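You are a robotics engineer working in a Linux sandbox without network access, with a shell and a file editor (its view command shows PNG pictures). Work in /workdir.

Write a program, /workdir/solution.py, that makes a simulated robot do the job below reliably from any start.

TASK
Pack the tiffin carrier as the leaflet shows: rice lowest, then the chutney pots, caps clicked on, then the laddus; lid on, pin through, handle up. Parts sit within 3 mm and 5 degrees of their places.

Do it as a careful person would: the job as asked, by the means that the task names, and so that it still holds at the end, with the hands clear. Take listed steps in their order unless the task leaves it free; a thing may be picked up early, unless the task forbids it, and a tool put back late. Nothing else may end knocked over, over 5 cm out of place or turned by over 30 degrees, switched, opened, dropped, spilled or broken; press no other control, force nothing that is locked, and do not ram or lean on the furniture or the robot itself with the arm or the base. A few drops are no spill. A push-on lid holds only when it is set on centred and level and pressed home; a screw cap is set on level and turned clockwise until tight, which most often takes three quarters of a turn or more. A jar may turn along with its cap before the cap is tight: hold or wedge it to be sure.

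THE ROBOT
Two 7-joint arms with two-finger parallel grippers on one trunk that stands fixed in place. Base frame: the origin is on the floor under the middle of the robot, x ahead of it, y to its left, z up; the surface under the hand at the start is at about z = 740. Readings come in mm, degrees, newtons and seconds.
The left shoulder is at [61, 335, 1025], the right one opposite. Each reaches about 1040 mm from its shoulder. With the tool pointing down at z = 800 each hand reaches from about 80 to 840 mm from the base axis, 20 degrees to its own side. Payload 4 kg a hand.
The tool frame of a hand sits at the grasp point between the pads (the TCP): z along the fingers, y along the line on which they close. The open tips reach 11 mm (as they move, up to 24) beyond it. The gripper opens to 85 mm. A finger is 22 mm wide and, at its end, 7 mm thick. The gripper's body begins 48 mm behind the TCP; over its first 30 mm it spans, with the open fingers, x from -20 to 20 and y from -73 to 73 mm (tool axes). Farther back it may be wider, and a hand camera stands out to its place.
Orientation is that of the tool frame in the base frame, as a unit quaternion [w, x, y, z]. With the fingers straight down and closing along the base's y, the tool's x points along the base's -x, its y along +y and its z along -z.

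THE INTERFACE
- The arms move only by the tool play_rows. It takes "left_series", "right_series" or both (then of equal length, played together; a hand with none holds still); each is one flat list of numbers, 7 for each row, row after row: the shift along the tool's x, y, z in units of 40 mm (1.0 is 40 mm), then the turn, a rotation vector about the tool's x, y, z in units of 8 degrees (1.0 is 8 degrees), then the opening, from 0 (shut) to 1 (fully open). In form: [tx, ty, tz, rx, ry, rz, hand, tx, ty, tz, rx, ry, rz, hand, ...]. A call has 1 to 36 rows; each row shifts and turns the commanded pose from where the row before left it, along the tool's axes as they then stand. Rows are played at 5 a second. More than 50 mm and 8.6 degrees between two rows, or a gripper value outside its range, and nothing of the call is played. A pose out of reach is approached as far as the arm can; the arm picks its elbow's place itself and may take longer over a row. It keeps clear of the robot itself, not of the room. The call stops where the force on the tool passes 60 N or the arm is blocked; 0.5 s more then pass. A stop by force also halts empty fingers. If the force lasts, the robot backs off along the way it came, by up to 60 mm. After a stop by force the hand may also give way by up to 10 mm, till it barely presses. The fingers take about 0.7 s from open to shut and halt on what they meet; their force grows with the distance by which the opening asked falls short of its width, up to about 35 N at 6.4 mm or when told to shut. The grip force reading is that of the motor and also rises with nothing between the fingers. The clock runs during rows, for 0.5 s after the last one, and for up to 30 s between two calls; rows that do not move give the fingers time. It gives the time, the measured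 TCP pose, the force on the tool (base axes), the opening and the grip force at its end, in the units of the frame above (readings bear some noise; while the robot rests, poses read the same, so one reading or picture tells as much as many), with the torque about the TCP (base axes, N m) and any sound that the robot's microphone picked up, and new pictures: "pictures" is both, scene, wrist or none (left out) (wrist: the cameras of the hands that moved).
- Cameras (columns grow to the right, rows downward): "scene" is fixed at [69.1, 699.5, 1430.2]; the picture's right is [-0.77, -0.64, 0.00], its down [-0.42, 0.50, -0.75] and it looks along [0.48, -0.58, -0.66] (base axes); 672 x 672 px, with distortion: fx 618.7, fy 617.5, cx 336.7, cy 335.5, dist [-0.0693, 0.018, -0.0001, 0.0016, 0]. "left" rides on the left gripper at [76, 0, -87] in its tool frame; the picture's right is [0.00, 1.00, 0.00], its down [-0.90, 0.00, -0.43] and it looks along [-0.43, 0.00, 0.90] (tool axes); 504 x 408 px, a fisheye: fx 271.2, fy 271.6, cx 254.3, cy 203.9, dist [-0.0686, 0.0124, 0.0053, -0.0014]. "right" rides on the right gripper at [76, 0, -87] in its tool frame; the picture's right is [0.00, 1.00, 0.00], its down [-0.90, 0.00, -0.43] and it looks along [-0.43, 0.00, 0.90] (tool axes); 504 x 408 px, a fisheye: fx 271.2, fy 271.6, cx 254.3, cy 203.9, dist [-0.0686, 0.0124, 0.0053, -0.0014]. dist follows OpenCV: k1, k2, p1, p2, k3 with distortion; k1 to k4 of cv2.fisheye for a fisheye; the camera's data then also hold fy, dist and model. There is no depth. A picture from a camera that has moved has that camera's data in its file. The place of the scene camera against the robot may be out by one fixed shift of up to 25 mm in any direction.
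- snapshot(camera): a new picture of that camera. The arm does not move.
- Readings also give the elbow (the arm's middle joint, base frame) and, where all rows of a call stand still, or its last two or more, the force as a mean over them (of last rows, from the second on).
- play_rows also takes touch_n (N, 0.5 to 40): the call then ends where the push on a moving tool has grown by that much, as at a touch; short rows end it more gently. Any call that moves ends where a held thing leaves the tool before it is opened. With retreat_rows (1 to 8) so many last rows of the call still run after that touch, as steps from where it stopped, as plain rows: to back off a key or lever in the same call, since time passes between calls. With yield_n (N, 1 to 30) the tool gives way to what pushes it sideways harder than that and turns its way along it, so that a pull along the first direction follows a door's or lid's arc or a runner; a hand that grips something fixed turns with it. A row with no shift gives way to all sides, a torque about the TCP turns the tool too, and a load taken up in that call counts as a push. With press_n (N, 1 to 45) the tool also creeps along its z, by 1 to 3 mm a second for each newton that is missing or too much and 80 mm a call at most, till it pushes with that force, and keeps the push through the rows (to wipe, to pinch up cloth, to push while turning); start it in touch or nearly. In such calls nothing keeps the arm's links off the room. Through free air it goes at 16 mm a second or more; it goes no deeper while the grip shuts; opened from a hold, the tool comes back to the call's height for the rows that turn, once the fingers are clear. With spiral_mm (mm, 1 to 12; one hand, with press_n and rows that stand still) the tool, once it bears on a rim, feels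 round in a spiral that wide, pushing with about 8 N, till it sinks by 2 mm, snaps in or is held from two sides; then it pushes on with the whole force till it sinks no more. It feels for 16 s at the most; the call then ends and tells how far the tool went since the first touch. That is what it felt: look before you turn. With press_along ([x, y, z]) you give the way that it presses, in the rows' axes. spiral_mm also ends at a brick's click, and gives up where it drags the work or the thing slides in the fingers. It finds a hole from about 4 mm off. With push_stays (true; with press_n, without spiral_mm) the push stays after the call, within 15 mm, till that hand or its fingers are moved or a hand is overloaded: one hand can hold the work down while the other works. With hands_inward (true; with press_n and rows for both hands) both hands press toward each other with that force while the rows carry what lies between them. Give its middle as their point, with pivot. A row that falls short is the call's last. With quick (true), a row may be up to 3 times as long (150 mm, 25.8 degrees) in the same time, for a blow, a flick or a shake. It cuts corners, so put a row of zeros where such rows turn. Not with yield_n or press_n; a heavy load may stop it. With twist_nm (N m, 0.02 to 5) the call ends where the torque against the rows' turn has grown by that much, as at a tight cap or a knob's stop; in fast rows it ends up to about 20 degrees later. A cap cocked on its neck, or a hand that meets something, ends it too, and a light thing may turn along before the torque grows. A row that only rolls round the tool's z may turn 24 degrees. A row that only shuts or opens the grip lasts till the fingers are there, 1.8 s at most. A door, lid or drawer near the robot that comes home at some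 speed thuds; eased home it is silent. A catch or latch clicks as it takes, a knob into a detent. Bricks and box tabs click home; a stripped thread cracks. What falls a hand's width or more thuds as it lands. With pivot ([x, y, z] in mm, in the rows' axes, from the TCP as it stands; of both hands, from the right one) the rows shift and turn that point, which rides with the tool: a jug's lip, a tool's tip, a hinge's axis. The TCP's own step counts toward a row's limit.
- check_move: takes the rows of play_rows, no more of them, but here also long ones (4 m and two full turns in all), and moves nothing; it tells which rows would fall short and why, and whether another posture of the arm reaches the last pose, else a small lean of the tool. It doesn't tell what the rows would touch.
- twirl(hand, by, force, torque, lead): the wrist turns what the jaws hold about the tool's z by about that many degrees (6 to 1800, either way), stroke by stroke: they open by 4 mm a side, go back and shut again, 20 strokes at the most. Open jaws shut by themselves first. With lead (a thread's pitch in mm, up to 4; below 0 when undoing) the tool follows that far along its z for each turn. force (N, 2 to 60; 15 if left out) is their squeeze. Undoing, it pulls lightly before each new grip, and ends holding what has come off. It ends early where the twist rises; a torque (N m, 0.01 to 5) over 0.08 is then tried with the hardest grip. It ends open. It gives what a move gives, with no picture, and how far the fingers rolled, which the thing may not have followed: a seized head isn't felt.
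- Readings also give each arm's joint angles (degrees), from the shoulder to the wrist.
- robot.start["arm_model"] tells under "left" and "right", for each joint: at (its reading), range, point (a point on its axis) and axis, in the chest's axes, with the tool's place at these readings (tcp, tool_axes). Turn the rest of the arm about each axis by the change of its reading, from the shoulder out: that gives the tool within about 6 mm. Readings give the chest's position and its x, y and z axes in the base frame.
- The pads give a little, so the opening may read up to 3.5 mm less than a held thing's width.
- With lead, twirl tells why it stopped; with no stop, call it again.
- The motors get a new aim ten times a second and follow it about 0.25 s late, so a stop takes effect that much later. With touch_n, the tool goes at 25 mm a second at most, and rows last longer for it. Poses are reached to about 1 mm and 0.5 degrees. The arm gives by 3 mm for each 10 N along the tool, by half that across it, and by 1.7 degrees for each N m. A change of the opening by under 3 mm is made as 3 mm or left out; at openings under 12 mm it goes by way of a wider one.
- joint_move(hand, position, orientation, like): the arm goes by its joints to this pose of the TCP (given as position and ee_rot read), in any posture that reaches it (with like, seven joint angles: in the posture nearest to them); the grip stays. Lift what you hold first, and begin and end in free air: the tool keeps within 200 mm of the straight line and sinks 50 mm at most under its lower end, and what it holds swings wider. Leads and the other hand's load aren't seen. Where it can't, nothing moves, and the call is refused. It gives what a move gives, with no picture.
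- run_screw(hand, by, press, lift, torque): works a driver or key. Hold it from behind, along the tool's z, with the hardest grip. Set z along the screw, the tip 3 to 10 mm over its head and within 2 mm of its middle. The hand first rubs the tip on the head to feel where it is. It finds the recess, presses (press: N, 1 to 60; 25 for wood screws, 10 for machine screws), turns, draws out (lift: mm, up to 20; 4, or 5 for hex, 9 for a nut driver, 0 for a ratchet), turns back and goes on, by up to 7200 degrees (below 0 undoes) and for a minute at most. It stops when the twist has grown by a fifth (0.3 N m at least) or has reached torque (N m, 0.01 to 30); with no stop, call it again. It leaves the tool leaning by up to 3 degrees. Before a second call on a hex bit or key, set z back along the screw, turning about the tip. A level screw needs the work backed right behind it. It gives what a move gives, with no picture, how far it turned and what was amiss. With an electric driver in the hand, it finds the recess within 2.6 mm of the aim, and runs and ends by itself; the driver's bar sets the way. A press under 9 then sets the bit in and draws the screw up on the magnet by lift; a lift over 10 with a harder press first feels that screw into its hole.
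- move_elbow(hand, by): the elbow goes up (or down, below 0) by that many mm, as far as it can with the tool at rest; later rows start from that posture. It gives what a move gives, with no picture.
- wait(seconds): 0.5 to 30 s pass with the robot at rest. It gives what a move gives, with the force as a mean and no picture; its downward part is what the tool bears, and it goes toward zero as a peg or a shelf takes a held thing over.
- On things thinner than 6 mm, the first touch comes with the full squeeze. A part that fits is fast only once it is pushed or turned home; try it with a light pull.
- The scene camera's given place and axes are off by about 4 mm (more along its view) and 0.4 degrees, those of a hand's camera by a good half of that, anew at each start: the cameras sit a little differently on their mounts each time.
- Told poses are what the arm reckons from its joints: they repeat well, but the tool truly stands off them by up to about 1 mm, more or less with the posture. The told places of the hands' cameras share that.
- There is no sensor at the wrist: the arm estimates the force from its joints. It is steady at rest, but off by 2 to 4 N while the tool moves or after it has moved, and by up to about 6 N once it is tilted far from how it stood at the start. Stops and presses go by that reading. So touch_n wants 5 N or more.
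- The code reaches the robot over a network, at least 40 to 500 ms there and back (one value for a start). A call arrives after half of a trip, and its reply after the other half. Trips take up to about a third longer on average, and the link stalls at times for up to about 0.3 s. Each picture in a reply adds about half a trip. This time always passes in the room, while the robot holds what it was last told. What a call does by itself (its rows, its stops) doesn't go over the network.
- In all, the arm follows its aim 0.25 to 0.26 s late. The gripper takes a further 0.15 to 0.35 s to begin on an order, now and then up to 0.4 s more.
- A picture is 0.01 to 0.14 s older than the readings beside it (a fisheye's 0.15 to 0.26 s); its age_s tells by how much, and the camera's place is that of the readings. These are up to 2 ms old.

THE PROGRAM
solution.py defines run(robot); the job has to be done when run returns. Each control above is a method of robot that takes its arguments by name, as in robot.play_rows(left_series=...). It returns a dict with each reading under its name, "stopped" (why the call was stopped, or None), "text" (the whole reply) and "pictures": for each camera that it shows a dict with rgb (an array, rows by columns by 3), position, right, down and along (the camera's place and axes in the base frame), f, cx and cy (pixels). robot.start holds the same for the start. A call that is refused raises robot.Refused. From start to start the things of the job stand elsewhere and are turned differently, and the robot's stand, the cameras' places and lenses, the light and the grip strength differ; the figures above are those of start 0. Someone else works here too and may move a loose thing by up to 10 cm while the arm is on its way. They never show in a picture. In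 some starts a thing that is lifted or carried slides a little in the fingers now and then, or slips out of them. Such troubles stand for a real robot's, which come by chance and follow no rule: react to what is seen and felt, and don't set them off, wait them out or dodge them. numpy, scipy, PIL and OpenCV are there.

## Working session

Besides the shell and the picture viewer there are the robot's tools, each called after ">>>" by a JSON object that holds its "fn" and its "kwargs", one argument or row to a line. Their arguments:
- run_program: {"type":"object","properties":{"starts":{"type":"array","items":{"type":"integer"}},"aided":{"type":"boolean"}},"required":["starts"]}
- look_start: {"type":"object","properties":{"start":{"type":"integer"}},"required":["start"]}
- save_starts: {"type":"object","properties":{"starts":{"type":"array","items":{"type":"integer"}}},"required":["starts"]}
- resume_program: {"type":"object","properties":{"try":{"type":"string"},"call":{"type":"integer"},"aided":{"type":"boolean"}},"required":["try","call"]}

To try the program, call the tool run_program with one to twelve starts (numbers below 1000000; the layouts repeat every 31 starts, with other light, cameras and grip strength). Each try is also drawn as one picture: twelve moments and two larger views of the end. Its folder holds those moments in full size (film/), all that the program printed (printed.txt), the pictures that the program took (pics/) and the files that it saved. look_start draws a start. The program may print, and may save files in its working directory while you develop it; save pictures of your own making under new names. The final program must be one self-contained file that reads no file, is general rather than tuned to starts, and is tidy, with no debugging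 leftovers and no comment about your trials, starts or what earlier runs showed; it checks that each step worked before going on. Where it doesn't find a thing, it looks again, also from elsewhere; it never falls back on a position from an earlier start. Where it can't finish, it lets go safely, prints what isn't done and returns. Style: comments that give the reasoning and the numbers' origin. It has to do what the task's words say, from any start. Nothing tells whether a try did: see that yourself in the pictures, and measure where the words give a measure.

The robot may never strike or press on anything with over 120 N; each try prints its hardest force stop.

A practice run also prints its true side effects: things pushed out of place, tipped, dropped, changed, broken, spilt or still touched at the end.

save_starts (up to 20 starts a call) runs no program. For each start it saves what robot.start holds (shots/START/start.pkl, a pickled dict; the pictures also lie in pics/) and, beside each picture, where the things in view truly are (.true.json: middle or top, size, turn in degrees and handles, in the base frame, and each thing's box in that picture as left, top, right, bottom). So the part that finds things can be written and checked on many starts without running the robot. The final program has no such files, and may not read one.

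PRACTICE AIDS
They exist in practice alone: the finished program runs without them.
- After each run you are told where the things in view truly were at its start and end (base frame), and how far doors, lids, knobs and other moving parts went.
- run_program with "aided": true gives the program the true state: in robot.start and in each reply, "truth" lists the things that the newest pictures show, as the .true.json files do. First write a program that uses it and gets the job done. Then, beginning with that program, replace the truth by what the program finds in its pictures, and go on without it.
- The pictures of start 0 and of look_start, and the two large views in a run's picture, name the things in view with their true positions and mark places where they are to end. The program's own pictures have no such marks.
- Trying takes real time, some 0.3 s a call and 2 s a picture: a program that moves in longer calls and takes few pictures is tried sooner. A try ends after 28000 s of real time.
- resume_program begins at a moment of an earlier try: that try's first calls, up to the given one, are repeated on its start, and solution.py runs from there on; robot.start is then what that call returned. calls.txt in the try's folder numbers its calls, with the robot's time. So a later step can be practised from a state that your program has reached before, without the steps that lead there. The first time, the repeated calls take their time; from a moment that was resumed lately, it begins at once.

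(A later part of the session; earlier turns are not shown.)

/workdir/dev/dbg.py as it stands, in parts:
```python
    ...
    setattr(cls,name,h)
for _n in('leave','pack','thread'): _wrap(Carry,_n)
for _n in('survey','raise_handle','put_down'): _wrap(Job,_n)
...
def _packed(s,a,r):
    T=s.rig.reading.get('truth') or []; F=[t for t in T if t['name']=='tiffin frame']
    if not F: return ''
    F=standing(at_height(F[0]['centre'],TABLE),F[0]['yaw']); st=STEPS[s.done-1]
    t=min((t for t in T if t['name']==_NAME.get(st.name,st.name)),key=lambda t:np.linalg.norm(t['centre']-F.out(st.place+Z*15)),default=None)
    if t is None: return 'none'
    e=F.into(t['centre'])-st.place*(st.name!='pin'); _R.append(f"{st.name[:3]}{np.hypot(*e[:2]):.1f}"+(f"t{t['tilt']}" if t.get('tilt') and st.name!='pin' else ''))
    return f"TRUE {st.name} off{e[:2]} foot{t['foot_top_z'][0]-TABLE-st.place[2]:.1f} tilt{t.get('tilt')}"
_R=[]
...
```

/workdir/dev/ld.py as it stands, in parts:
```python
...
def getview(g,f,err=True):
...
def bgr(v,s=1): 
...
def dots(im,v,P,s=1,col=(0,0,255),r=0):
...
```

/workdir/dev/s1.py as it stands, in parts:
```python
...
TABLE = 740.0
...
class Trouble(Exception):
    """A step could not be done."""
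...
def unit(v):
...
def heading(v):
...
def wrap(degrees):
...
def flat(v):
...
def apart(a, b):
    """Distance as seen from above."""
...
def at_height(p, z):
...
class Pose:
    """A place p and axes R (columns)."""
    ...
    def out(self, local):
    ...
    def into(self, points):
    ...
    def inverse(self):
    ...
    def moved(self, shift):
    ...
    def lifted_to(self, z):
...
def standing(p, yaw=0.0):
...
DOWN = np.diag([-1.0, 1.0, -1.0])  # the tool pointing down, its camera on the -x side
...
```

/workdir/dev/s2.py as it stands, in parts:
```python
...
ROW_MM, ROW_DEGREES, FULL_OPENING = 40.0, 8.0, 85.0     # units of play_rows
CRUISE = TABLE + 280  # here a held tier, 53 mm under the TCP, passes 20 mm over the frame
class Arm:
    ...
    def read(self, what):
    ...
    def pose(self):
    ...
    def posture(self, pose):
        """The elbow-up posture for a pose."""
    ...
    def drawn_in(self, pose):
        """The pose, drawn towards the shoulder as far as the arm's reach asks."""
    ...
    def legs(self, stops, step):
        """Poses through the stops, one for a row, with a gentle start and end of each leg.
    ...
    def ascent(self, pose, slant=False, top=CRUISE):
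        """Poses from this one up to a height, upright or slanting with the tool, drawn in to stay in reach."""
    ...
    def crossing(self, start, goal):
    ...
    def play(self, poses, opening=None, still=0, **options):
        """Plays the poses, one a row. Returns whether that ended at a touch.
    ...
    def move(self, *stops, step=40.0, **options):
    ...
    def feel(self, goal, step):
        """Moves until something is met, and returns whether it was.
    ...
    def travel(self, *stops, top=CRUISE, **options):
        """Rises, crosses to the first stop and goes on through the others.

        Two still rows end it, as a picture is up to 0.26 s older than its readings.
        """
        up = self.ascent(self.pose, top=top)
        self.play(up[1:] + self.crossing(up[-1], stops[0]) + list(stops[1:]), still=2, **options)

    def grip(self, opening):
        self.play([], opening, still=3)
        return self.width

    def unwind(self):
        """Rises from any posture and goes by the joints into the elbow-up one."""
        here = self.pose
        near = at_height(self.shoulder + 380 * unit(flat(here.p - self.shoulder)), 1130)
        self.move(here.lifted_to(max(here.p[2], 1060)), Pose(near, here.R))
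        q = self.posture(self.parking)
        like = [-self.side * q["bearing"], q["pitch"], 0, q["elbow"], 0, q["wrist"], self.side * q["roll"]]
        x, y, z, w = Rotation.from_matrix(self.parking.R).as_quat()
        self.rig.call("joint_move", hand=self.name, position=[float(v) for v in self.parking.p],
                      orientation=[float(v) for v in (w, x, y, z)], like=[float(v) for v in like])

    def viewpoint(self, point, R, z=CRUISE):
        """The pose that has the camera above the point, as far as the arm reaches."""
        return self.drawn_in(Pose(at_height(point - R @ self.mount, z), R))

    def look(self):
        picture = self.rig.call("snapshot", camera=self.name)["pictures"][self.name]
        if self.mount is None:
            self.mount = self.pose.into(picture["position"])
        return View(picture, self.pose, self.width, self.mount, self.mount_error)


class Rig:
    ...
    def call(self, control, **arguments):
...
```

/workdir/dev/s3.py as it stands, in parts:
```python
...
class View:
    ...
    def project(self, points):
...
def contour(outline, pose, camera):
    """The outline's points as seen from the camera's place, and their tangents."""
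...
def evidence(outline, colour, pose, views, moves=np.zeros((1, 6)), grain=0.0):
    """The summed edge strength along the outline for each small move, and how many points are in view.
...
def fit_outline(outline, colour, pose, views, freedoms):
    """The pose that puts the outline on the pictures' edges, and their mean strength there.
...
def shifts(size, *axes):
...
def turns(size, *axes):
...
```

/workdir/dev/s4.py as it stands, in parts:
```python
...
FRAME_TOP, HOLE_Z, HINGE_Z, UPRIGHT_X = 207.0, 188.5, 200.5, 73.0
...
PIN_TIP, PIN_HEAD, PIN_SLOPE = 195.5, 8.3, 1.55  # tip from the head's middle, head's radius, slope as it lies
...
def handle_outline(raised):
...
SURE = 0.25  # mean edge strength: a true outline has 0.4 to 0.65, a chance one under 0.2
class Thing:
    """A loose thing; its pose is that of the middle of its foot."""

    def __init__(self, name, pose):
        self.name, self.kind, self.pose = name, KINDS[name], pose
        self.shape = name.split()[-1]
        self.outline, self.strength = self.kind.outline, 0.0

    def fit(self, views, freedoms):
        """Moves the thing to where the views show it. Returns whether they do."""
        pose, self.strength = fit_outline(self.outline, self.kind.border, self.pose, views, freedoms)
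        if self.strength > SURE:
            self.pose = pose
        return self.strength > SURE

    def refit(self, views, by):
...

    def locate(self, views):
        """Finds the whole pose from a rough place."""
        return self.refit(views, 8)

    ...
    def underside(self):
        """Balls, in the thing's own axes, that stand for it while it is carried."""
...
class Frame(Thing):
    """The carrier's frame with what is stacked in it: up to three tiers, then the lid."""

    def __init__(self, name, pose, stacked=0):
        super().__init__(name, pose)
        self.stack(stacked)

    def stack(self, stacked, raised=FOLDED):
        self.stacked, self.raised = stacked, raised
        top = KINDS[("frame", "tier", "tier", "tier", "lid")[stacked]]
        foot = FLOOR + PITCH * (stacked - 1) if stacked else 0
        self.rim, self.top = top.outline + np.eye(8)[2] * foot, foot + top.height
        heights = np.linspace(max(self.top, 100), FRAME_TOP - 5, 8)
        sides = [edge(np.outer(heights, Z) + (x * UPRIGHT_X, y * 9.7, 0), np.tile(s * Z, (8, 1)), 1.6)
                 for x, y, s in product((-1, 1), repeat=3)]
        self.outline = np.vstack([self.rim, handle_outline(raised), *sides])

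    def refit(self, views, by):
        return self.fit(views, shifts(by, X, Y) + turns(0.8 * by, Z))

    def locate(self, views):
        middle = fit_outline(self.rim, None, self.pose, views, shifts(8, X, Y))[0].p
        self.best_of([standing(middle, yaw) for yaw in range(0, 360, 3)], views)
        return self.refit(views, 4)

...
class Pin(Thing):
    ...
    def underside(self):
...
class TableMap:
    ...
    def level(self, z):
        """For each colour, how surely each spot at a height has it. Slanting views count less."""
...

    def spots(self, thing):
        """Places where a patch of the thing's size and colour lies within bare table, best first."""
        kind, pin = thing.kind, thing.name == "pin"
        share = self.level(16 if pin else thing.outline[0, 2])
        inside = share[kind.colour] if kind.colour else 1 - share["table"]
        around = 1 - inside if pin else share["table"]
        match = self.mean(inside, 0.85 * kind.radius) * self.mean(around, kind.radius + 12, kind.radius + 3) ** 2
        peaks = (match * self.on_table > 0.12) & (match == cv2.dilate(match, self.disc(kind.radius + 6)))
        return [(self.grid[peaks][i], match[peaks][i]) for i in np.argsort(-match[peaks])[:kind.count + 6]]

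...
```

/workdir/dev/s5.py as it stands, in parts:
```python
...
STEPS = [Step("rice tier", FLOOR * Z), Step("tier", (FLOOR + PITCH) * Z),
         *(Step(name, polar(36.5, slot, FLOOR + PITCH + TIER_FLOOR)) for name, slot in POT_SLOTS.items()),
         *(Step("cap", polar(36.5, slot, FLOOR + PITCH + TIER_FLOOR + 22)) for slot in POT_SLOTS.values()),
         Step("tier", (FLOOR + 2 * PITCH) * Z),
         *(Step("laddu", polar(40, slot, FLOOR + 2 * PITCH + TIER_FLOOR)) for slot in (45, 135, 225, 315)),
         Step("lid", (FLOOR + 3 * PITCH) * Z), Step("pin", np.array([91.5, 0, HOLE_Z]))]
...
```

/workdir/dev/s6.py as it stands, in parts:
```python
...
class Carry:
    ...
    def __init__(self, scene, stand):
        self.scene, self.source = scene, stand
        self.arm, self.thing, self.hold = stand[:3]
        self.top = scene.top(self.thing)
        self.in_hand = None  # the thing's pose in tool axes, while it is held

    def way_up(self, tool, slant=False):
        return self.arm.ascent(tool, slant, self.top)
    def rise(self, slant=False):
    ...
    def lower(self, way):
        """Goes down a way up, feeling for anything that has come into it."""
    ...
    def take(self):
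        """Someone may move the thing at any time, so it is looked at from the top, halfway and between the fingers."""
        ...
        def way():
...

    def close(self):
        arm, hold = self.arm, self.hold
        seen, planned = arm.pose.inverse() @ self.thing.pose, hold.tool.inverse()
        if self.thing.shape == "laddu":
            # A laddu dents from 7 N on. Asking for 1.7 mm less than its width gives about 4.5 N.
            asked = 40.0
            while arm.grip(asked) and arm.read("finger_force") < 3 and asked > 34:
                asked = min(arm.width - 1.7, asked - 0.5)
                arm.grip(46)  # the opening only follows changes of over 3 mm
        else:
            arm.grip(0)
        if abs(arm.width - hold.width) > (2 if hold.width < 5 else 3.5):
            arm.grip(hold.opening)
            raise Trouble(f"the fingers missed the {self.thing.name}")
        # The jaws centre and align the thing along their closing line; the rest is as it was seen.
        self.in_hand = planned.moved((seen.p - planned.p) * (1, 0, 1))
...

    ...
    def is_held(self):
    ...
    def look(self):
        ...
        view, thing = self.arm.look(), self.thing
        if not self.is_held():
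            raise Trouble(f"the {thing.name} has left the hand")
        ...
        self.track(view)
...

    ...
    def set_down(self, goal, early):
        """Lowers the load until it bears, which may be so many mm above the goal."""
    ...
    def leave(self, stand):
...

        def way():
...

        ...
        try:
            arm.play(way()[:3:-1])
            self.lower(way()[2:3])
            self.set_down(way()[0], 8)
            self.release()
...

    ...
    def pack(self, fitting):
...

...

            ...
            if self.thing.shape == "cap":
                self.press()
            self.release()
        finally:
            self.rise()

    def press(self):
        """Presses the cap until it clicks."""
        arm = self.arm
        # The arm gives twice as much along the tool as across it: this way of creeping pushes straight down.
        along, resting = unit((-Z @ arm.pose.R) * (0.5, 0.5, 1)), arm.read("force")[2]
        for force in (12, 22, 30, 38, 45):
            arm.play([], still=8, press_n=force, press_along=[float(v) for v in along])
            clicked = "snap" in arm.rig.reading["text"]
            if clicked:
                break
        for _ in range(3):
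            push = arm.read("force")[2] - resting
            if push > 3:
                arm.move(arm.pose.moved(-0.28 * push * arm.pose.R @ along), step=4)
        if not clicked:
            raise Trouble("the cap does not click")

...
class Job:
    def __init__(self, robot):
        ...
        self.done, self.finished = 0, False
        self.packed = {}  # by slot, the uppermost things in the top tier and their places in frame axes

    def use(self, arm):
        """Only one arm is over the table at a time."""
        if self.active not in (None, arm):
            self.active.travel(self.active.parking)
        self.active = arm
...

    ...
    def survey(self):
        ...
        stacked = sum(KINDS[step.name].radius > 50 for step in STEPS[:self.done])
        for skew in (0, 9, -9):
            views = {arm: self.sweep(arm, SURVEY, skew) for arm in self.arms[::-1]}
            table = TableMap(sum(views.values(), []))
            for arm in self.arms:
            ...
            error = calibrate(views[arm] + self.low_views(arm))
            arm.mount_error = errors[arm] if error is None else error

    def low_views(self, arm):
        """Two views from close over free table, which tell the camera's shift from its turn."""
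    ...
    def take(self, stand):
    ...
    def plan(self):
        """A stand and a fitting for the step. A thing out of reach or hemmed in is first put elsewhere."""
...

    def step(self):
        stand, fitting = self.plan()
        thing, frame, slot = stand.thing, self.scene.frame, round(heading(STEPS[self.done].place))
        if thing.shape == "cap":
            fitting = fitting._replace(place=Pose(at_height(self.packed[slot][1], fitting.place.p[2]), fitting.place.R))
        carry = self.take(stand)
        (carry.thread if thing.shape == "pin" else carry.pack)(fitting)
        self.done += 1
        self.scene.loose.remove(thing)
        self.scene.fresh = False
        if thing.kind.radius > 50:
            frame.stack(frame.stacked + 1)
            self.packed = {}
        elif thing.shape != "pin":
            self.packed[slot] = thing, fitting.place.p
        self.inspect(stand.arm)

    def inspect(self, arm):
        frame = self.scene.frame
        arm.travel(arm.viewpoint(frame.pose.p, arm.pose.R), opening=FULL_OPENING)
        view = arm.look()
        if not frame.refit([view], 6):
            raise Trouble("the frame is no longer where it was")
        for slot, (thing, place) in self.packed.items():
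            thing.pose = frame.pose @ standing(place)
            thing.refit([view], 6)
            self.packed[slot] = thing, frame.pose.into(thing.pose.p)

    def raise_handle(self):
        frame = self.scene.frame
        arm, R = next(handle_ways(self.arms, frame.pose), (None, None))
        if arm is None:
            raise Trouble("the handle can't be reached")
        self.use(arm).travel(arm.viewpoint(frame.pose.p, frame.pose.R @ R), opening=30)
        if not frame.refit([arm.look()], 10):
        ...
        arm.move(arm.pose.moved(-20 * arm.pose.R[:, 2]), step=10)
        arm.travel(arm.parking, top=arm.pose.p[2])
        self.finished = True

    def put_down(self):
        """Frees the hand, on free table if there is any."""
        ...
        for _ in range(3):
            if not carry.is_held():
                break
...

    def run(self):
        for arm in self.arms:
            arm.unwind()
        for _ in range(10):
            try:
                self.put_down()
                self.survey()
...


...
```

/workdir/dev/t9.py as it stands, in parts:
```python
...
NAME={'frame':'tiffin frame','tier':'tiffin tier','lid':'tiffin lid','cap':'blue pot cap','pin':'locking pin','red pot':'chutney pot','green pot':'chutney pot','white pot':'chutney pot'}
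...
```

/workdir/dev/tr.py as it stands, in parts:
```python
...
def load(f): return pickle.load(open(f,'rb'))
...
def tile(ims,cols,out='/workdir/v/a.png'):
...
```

```bash
cd /workdir/dev
cat > ld2.py <<'E'
from t9 import *
use(globals(),'s2.py','s5.py','s6.py')
def V(run,n):
    f=f'/workdir/runs/{run}/v{n:03d}.pkl'; v=getview(globals(),f); v.ctx=pickle.load(open(f,'rb')).get('ctx'); return v
def tfind(v,name,near):
    return min((t for t in v.truth if t['name']==NAME.get(name,name)),key=lambda t:np.linalg.norm(np.array(t['centre'])-near),default=None)
def tframe(v,stacked):
    t=tfind(v,'frame',0*Z); return Frame('frame',standing(at_height(t['centre'],TABLE),t['yaw']),stacked)
def load_of(v):
    c=v.ctx; return (Pin if c['thing']=='pin' else Thing)(c['thing'],v.tool@Pose(*c['in_hand']))
def hide(v,th):
    foot=th.underside()[:,:3]*1.05; v.hide(th.pose.out(np.vstack([foot,foot+th.kind.height*Z])))
def show(v,things,s=2,mask=True):
    im=bgr(v,s)
    if mask: im=np.uint8(im*(0.55+0.45*cv2.resize(v.shown,None,fx=s,fy=s))[...,None])
    for th,col in zip(things,((0,0,255),(0,255,255),(255,0,255),(255,255,0))*4): dots(im,v,contour(th.outline,th.pose,v.camera.p)[0],s,col,1 if s>1.4 else 0)
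    return im
E
cat > t12.py <<'E'
from ld2 import *
ims=[]
for run,n in (('023_start0',73),('023_start0',237)):
    v=V(run,n); L=load_of(v); hide(v,L); F=tframe(v,v.ctx['frame'][2]); ims.append(show(v,[F,L],1.5))
    print(evidence(F.outline,None,F.pose,[v]))
    for by in (10,6,3):
        G=Frame('frame',Pose(*v.ctx['frame'][:2]),F.stacked); G.refit([v],by); print(by,G.pose.p-F.pose.p,wrap(G.pose.yaw-F.pose.yaw),G.strength)
tile(ims,2)
E
python3 t12.py
```

```text
(array([42.8]), 147)
10 [ 4.6 -2.6  0. ] 2.7697499999999877 0.3614547829652495
6 [ 4.1 -2.9  0. ] 1.4455937500000005 0.3586366122993056
3 [ 2.1 -1.6  0. ] 0.6989687500000059 0.3426616823931895
(array([12.5]), 56)
10 [-2.  -0.6  0. ] 0.12081249999999955 0.32835829264955035
6 [-2.  -0.4  0. ] -0.008437500000013642 0.3278385032430305
3 [-2.  -0.6  0. ] 0.10331249999998704 0.32922732069364763
```

View /workdir/v/a.png

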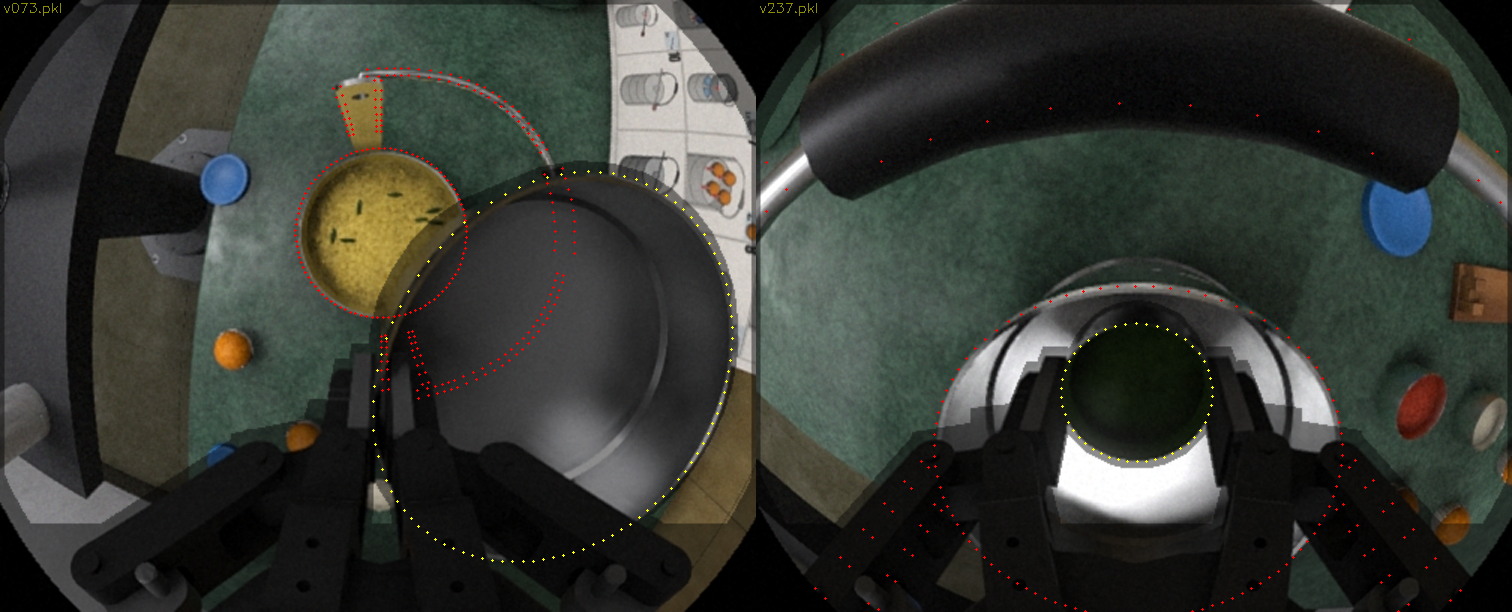

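```bash
cd /workdir/dev && cat > t13.py <<'E'
from ld2 import *
ims=[]
for n in (273,275,277):
    v=V('023_start0',n); x,y=v.project(np.array([558,-86,760.])).astype(int); im=bgr(v,1)
    x=np.clip(x,70,434); y=np.clip(y,60,348); ims.append(cv2.resize(im[y-60:y+60,x-70:x+70],None,fx=3,fy=3,interpolation=cv2.INTER_CUBIC))
for run,n in (('023_start0',244),('023_start0',250),('023_start26',125)):
    v=V(run,n); ims.append(cv2.resize(bgr(v,1),(445,360)))
tile(ims,3)
# own parts against rim
for run in ('023_start0','023_start26'):
  for f in sorted(glob.glob(f'/workdir/runs/{run}/v*.pkl')):
    c=pickle.load(open(f,'rb'))['ctx']
    if not c or not ('inspect' in c['who'] or 'sight_frame' in c['who'] or (c['thing']=='frame' and 'sight' in c['who'])): continue
    v=V(run,int(f[-7:-4])); st=c['frame'][2]; F=tframe(v,st)
    if c['in_hand']: hide(v,load_of(v))
    own=F.outline[len(F.rim):]; a,sa=fit_outline(own,None,F.pose,[v],shifts(3,X,Y)+turns(2,Z)); b,sb=fit_outline(F.rim,None,F.pose,[v],shifts(3,X,Y))
    t=tfind(v,'tier' if st>1 else 'rice tier',F.pose.p+Z*(st*50-20)) if st else None
    print(f[-8:],v.hand[0],c['who'][-2:],st,'own',F.pose.into(a.p)[:2],f'{wrap(a.yaw-F.pose.yaw):.1f} s{sa:.2f}','rim',F.pose.into(b.p)[:2],f's{sb:.2f}','true',t and F.pose.into(t['centre'])[:2])
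E
python3 t13.py
```

```text
v052.pkl r ['h', 'look'] 0 own [0.3 0.5] -0.6 s0.30 rim [0.1 0.4] s0.54 true None
v063.pkl r ['h', 'inspect'] 1 own [-0.1  0.4] -0.7 s0.41 rim [1.8 1.9] s0.43 true [1.3 0.6]
v073.pkl r ['h', 'look'] 1 own [ 0.2 -0.8] -0.7 s0.34 rim [3.1 2.6] s0.41 true [1.3 0.6]
v213.pkl r ['h', 'look'] 1 own [0.4 1.6] -0.7 s0.35 rim [1.9 2.8] s0.44 true [1.3 0.6]
v224.pkl r ['h', 'inspect'] 2 own [0.3 0.8] -0.3 s0.38 rim [1.2 2.9] s0.42 true [0.7 1.9]
v234.pkl r ['h', 'look'] 2 own [ 0.4 -0.1] 0.1 s0.37 rim [0.7 2. ] s0.46 true [0.7 1.9]
v244.pkl r ['h', 'inspect'] 2 own [0.3 0.1] -0.2 s0.37 rim [0.4 2.2] s0.43 true [0.7 1.9]
v044.pkl r ['take', 'sight'] 0 own [0.3 2.9] 0.1 s0.36 rim [1.  2.6] s0.57 true None
v073.pkl l ['take', 'sight'] 0 own [-0.1  1.5] 1.3 s0.33 rim [ 0.5 -0.3] s0.44 true None
v075.pkl l ['take', 'sight'] 0 own [0.1 1. ] 0.2 s0.32 rim [ 0.6 -0.2] s0.46 true None
v077.pkl l ['take', 'sight'] 0 own [-0.   2.2] -0.1 s0.29 rim [0.5 0. ] s0.46 true None
v134.pkl r ['h', 'look'] 0 own [-0.1 -0.2] -0.2 s0.28 rim [-0.5 -0.4] s0.53 true None
v145.pkl r ['h', 'inspect'] 1 own [-0.8 -0.5] -0.5 s0.38 rim [-2.6 -0.2] s0.50 true [-2.   0.1]
v155.pkl r ['h', 'look'] 1 own [-1.6 -0.5] -0.4 s0.32 rim [-2.4 -0.3] s0.46 true [-2.   0.1]
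v165.pkl r ['h', 'inspect'] 2 own [-1.  -0.4] -0.4 s0.39 rim [-2.8 -0.6] s0.44 true [-2.   0.1]
v176.pkl r ['h', 'look'] 2 own [-1.4  0.2] -0.2 s0.33 rim [-3.3 -0.2] s0.50 true [-2.   0.1]
v186.pkl r ['h', 'inspect'] 2 own [-1.5 -0.1] -0.2 s0.35 rim [-3.2 -0.4] s0.49 true [-2.   0.1]
```

View /workdir/v/a.png

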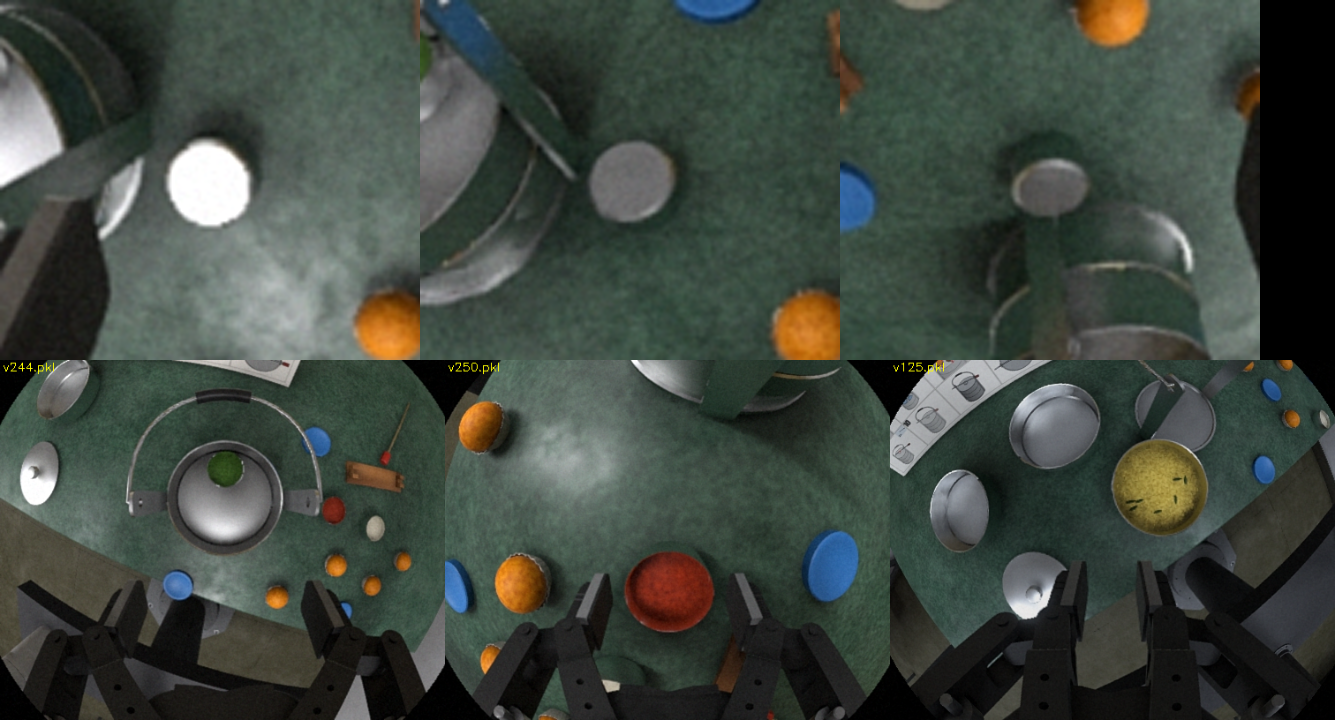

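```bash
cd /workdir/dev && python3 - <<'E'
s=open('s2.py').read()
a=s.index("    def unwind(self):"); b=s.index("    def viewpoint(")
s=s[:a]+'''    def park(self):
        """Rises from any posture and goes by the joints into the elbow-up one, beside the work."""
        up = self.ascent(self.pose, top=1060)
        near = at_height(self.shoulder + 400 * unit(flat(up[-1].p - self.shoulder)), 1110)
        self.play(up[1:] + self.legs([up[-1], Pose(near, up[-1].R)], 40))
        q = self.posture(self.parking)
        like = [-self.side * q["bearing"], q["pitch"], 0, q["elbow"], 0, q["wrist"], self.side * q["roll"]]
        x, y, z, w = Rotation.from_matrix(self.parking.R).as_quat()
        self.rig.call("joint_move", hand=self.name, position=[float(v) for v in self.parking.p],
                      orientation=[float(v) for v in (w, x, y, z)], like=[float(v) for v in like])

'''+s[b:]
s=s.replace('''        self.play(up[1:] + self.crossing(up[-1], stops[0]) + list(stops[1:]), still=2, **options)
''','''        self.play(up[1:] + self.crossing(up[-1], stops[0]) + list(stops[1:]), still=2, **options)
        # The arm spreads each roll over its joints, which swings the elbow aside; joint 3 shows how far.
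        _, pitch, swing = self.read("joint angles")[:3]
        if abs(swing) > 25 and pitch > 10:
            self.rig.call("move_elbow", hand=self.name, by=150)
''')
open('s2.py','w').write(s)

s=open('s4.py').read()
s=s.replace('''        self.outline = np.vstack([self.rim, handle_outline(raised), *sides])

    def refit(self, views, by):
        return self.fit(views, shifts(by, X, Y) + turns(0.8 * by, Z))
''','''        # A tier may stand 2 mm off the middle, so only the frame's own parts tell its pose.
        self.outline = np.vstack([handle_outline(raised), *sides, self.rim[:0 if stacked else None]])

    def refit(self, views, by):
        return self.fit(views, shifts(by, X, Y) + turns(0.8 * by, Z))

    def top_offset(self, view):
        """How far the uppermost tier or the lid stands off the frame's middle, in frame axes, or None."""
        pose, strength = fit_outline(self.rim, None, self.pose, [view], shifts(5, X, Y))
        return self.pose.into(pose.p) if strength > SURE else None
''')
s=s.replace('''        middle = fit_outline(self.rim, None, self.pose, views, shifts(8, X, Y))[0].p
''','''        middle = fit_outline(self.rim, None, self.pose, views, shifts(8, X, Y))[0].p
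''')
s=s.replace('''    def spots(self, thing):
        """Places where a patch of the thing's size and colour lies within bare table, best first."""
        kind, pin = thing.kind, thing.name == "pin"
        share = self.level(16 if pin else thing.outline[0, 2])''','''    def spots(self, thing):
        """Places where a patch of the thing's size and colour lies within bare table, best first."""
        kind, pin = thing.kind, thing.name == "pin"
        share = self.level(16 if pin else (thing.rim if thing.name == "frame" else thing.outline)[0, 2])''')
s=s.replace('''        if self.strength > SURE:
            self.pose = pose
        return self.strength > SURE
''','''        if self.strength > self.sure:
            self.pose = pose
        return self.strength > self.sure
''')
s=s.replace('''    """A loose thing; its pose is that of the middle of its foot."""
''','''    """A loose thing; its pose is that of the middle of its foot."""

    sure = SURE
''')
s=s.replace('''three tiers, then the lid."""
''','''three tiers, then the lid."""

    sure = 0.18  # of an upright's rounded edges only the outer side shows
''')
open('s4.py','w').write(s)

s=open('s6.py').read()
s=s.replace('''        else:
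            arm.grip(0)
        if abs''','''        else:
            # 3.5 mm short of a thing's width gives some 20 N, 7 mm the full 35 N.
            arm.grip(hold.width - (4 if self.thing.shape == "pot" else 7))
        if abs(arm.width - hold.width) > (2 if hold.width < 5 else 3.5):
            arm.grip(hold.opening)
            raise Trouble(f"the fingers missed the {self.thing.name}")
        if abs''')
a=s.index("    def close(self):"); b=s.index("    def look(self):")
s=s[:a]+'''    def squeeze(self):
        arm, hold = self.arm, self.hold
        if self.thing.shape == "laddu":
            # A laddu dents from 7 N on. Asking for 1.7 mm less than its width gives about 4.5 N.
            asked = 40.0
            while arm.grip(asked) and arm.read("finger_force") < 3 and asked > 34:
                asked = min(arm.width - 1.7, asked - 0.5)
                arm.grip(46)  # the opening only follows changes of over 3 mm
        else:
            # 4 mm short of a thing's width gives some 20 N, 7 mm the full 35 N.
            arm.grip(hold.width - (4 if self.thing.shape == "pot" else 7.5))
        if not self.grips() or arm.width > hold.width + 3:
            arm.grip(hold.release)
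            raise Trouble(f"the fingers missed the {self.thing.name}")

    def grips(self):
        """Whether something keeps the fingers from the opening asked."""
        return self.arm.width > self.arm.opening + (0.9 if self.thing.shape == "laddu" else 1.8)

    def close(self):
        seen, planned = self.arm.pose.inverse() @ self.thing.pose, self.hold.tool.inverse()
        self.squeeze()
        # The jaws centre a thing along their closing line, and a tier's wall across it too; the rest is as it was seen.
        self.in_hand = planned.moved((seen.p - planned.p) * (self.thing.shape != "tier", 0, 1))
        self.arm.pivot = self.in_hand.out(PIN_TIP / 2 * X * (self.thing.shape == "pin"))

    def release(self):
        self.arm.grip(self.hold.release)
        self.in_hand, self.arm.pivot = None, np.zeros(3)

'''+s[b:]
s=s.replace("if not self.is_held():","if not self.grips():").replace("if not carry.is_held():","if not carry.grips():")
s=s.replace("self.set_down(way()[0], 8)","self.set_down(way()[0], 20)")
s=s.replace('''            arm.play(way()[:3:-1])
            self.lower(way()[2:3])
''','''            arm.play(way()[:3:-1])
            self.lower(way()[3:4])
''')
s=s.replace('''        if self.thing.shape == "laddu":
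            arm.move(goal.moved(0.5 * Z), step=4)  # its light hold would slide before a touch is felt
        elif not arm.feel(goal.moved(-7 * Z), 2) or''','''        if self.thing.shape == "laddu":
            arm.move(goal.moved(0.5 * Z), step=3)  # its light hold would slide before a touch is felt
        elif not arm.feel(goal.moved(-7 * Z), 2) or''')
s=s.replace('''                self.press()
            self.release()
        finally:
            self.rise()
''','''                self.press()
            self.left_at = arm.pose
            self.release()
        finally:
            self.rise()

    def nudge(self, shift):
        """Takes the packed thing again as it was left, and moves it by a few mm."""
        arm, goal = self.arm, self.left_at.moved(shift)
        arm.travel(arm.drawn_in(self.left_at.lifted_to(CRUISE)), opening=self.hold.release)
        arm.move(self.left_at.moved(max(TABLE + FRAME_TOP + 40 - self.left_at.p[2], 20) * Z))
        try:
            self.lower([self.left_at])
            self.squeeze()
            arm.move(self.left_at.moved(2 * Z), goal.moved(2 * Z), step=2)
            self.set_down(goal, 2.5)
            self.left_at = arm.pose
        finally:
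            self.release()
            self.rise()
''')
s=s.replace('''        self.in_hand = None  # the thing's pose in tool axes, while it is held
''','''        self.in_hand = None  # the thing's pose in tool axes, while it is held
        self.left_at = None  # the tool's pose as it let go in the frame
''')
s=s.replace("self.active.travel(self.active.parking)","self.active.park()").replace("arm.unwind()","arm.park()")
s=s.replace('''        """Only one arm is over the table at a time."""
        if self.active not in (None, arm):''','''        """Only one arm is over the table at a time; with None, neither is."""
        if self.active not in (None, arm):''')
s=s.replace('''        for skew in (0, 9, -9):
''','''        for skew in (0, 9, -9):
            self.use(None)
''')
s=s.replace('''            arm.mount_error = errors[arm] if error is None else error
''','''            arm.mount_error = errors[arm] if error is None else error
        self.use(None)
''')
a=s.index("    def step(self):"); b=s.index("    def raise_handle(self):")
s=s[:a]+'''    def step(self):
        stand, fitting = self.plan()
        thing, frame, place = stand.thing, self.scene.frame, STEPS[self.done].place
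        # The aim lies halfway between the leaflet's place in the frame and that in the tier below.
        aim, slot = place + self.offset / 2 * (thing.shape != "pin"), round(heading(place))
        start = at_height(self.packed[slot], aim[2]) if thing.shape == "cap" else aim
        carry = self.take(stand)
        (carry.thread if thing.shape == "pin" else carry.pack)(fitting._replace(place=Pose(start, fitting.place.R)))
        self.done += 1
        self.scene.loose.remove(thing)
        self.scene.fresh = False
        if thing.kind.radius > 50:
            frame.stack(frame.stacked + 1)
        for tries_left in (2, 1, 0):
            seen = self.inspect(stand.arm, thing, start)
            if thing.kind.radius > 50:
                self.offset = flat(seen)
            self.packed[slot] = seen
            if apart(seen, aim) < 1.5 or not tries_left or thing.shape == "pin":
                break
            carry.nudge(frame.pose.R @ flat(aim - seen))

    def inspect(self, arm, thing, place):
        """Where a packed thing stands, in frame axes, as seen from straight above."""
        frame = self.scene.frame
        arm.travel(arm.viewpoint(frame.pose.p, arm.pose.R), opening=FULL_OPENING)
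        view = arm.look()
        if not frame.refit([view], 6):
            raise Trouble("the frame is no longer where it was")
        thing.pose = frame.pose @ standing(place, 180)
        thing.refit([view], 6)
        return frame.pose.into(thing.pose.p)

'''+s[b:]
s=s.replace('''        self.packed = {}  # by slot, the uppermost things in the top tier and their places in frame axes
''','''        self.packed, self.offset = {}, np.zeros(3)  # as seen, in frame axes: the things by slot, and the top tier
''')
s=s.replace('''        arm.travel(arm.parking, top=arm.pose.p[2])
''','''        self.use(None)
''')
open('s6.py','w').write(s)
s=open('s4.py').read()
a=s.index("    def top_offset("); b=s.index("    def locate(self, views):\n        middle")
s=s[:a]+s[b:]
open('s4.py','w').write(s)
s=open('dbg.py').read()
s=s.replace("for _n in('leave','pack','thread')","for _n in('leave','pack','thread','nudge')")
s=s.replace('''return f"TRUE {st.name} off{e[:2]}''','''return f"seen{(r-st.place)[:2]} TRUE {st.name} off{e[:2]}''')
open('dbg.py','w').write(s)
E
cat > t14.py <<'E'
from ld2 import *
rng=np.random.default_rng(0)
for run in ('023_start0','023_start26'):
  for f in sorted(glob.glob(f'/workdir/runs/{run}/v*.pkl')):
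    c=pickle.load(open(f,'rb'))['ctx']
    if not c or not ('inspect' in c['who'] or 'sight_frame' in ' '.join(c['who']) or c['who'][-2:]==['h','look'] and c['thing']!='frame'): continue
    v=V(run,int(f[-7:-4])); st=c['frame'][2]; F=tframe(v,st)
    if v.tool.p[2]<1000 or apart(v.camera.p,F.pose.p)>30: continue
    if c['in_hand']: hide(v,load_of(v))
    o=[]
    for k in range(4):
        G=Frame('frame',standing(F.pose.p+flat(rng.uniform(-4,4,3)),F.pose.yaw+rng.uniform(-3,3)),st); G.refit([v],10); o.append(f"{F.pose.into(G.pose.p)[:2]}{wrap(G.pose.yaw-F.pose.yaw):.1f}/{G.strength:.2f}")
    G=Frame('frame',standing(F.pose.p+[25,15,0],F.pose.yaw),st); G.refit([v],10)
    print(f[-8:],st,*o,f'moved {G.strength:.2f}')
E
python3 t14.py; python3 t10.py | cut -c1-150
```

```text
v052.pkl 0 [0.2 0.4]-0.5/0.43 [0.2 0.4]-0.6/0.43 [0.2 0.4]-0.5/0.43 [0.2 0.4]-0.5/0.43 moved 0.18
v063.pkl 1 [0.  0.4]-0.5/0.41 [-0.   0.5]-0.6/0.41 [-0.1  0.4]-0.6/0.41 [0.  0.4]-0.6/0.41 moved 0.12
v073.pkl 1 [ 0.1 -0.8]-0.7/0.34 [ 0.2 -0.7]-0.7/0.34 [ 0.2 -0.7]-0.7/0.34 [ 0.2 -0.7]-0.6/0.34 moved 0.14
v213.pkl 1 [0.5 1.6]-0.7/0.35 [0.6 1.7]-0.6/0.34 [0.5 1.7]-0.7/0.35 [0.5 1.7]-0.7/0.35 moved 0.16
v224.pkl 2 [0.4 0.8]-0.3/0.38 [0.3 0.8]-0.2/0.38 [0.3 0.9]-0.4/0.38 [0.4 0.8]-0.3/0.38 moved 0.10
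v234.pkl 2 [ 0.4 -0.2]-0.0/0.37 [ 0.5 -0. ]0.1/0.37 [ 0.5 -0.1]0.1/0.37 [ 0.4 -0. ]0.1/0.37 moved 0.07
v244.pkl 2 [0.3 0. ]-0.2/0.37 [0.2 0.1]-0.3/0.37 [0.3 0.1]-0.2/0.37 [0.2 0.1]-0.3/0.37 moved 0.07
v134.pkl 0 [-0.3 -0.4]-0.4/0.38 [-0.2 -0.4]-0.3/0.38 [-0.2 -0.4]-0.3/0.38 [-0.3 -0.4]-0.4/0.38 moved 0.04
v145.pkl 1 [-0.8 -0.5]-0.5/0.38 [-0.8 -0.5]-0.5/0.38 [-0.8 -0.5]-0.5/0.38 [-0.8 -0.5]-0.5/0.38 moved 0.09
v155.pkl 1 [-1.8 -0.6]-0.4/0.33 [-1.7 -0.6]-0.5/0.32 [-1.8 -0.7]-0.4/0.33 [-1.8 -0.5]-0.6/0.32 moved 0.14
v165.pkl 2 [-1.  -0.4]-0.5/0.39 [-1.  -0.4]-0.5/0.39 [-1.  -0.4]-0.5/0.39 [-1.  -0.4]-0.4/0.39 moved 0.09
v176.pkl 2 [-1.4  0.2]-0.2/0.33 [-1.5  0.1]-0.2/0.33 [-1.4  0.2]-0.2/0.33 [-1.4  0.2]-0.1/0.33 moved 0.06
v186.pkl 2 [-1.5 -0.1]-0.1/0.35 [-1.6 -0.2]-0.2/0.35 [-1.5 -0.2]-0.1/0.35 [-1.6 -0.2]-0.2/0.35 moved 0.11
left [ 0.2  2.9  1.4  0.1  0.1 -0.1]; right [ 0.5 -1.8  0.6 -0.1 -0.2  0.2]; 0 16 2.0s 10.0s frame:0.37:0.7/0.1d rice tier:0.44:0.4 lid:0.52:0.6 tier:
left None; right [-0.7  2.1 -1.8  0.   0.  -0.1]; 25 16 1.3s 7.9s frame:0.40:1.3/-0.1d rice tier:0.48:0.4 lid:0.48:0.5 tier:0.49:0.4 tier:0.48:0.5 lad
left [-2.4  3.1  5.6 -0.3  0.   0. ]; right [1.4 3.6 7.7 0.3 0.2 0.2]; 26 16 2.4s 9.0s frame:0.35:1.6/-1.0d rice tier:0.45:0.3 lid:0.48:1.1 tier:0.48:
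left [-1.4  0.6  2.1 -0.2 -0.1 -0.2]; right [ 3.1  0.2  0.8 -0.2  0.1 -0. ]; 30 16 2.0s 8.6s frame:0.37:0.7/0.3d rice tier:0.46:1.3 lid:0.46:0.7 tier:
```

```bash
cd /workdir/dev && sed -i 's/    sure = 0.18  #/    sure = 0.22  #/' s4.py && python3 - <<'E'
s=open('s6.py').read()
s=s.replace('''        self.scene.fresh = False
        if thing.kind''','''        self.scene.fresh, self.packed[slot] = False, start
        if thing.kind''')
s=s.replace("for _ in range(10):\n            try:\n                self.put_down()","for _ in range(6):\n            try:\n                self.put_down()")
open('s6.py','w').write(s)
E
bash mk2.sh s1.py s2.py s3.py s4.py s5.py s6.py dbg.py && cd .. && python3 -c "import solution"
```

```text
(no output)
```

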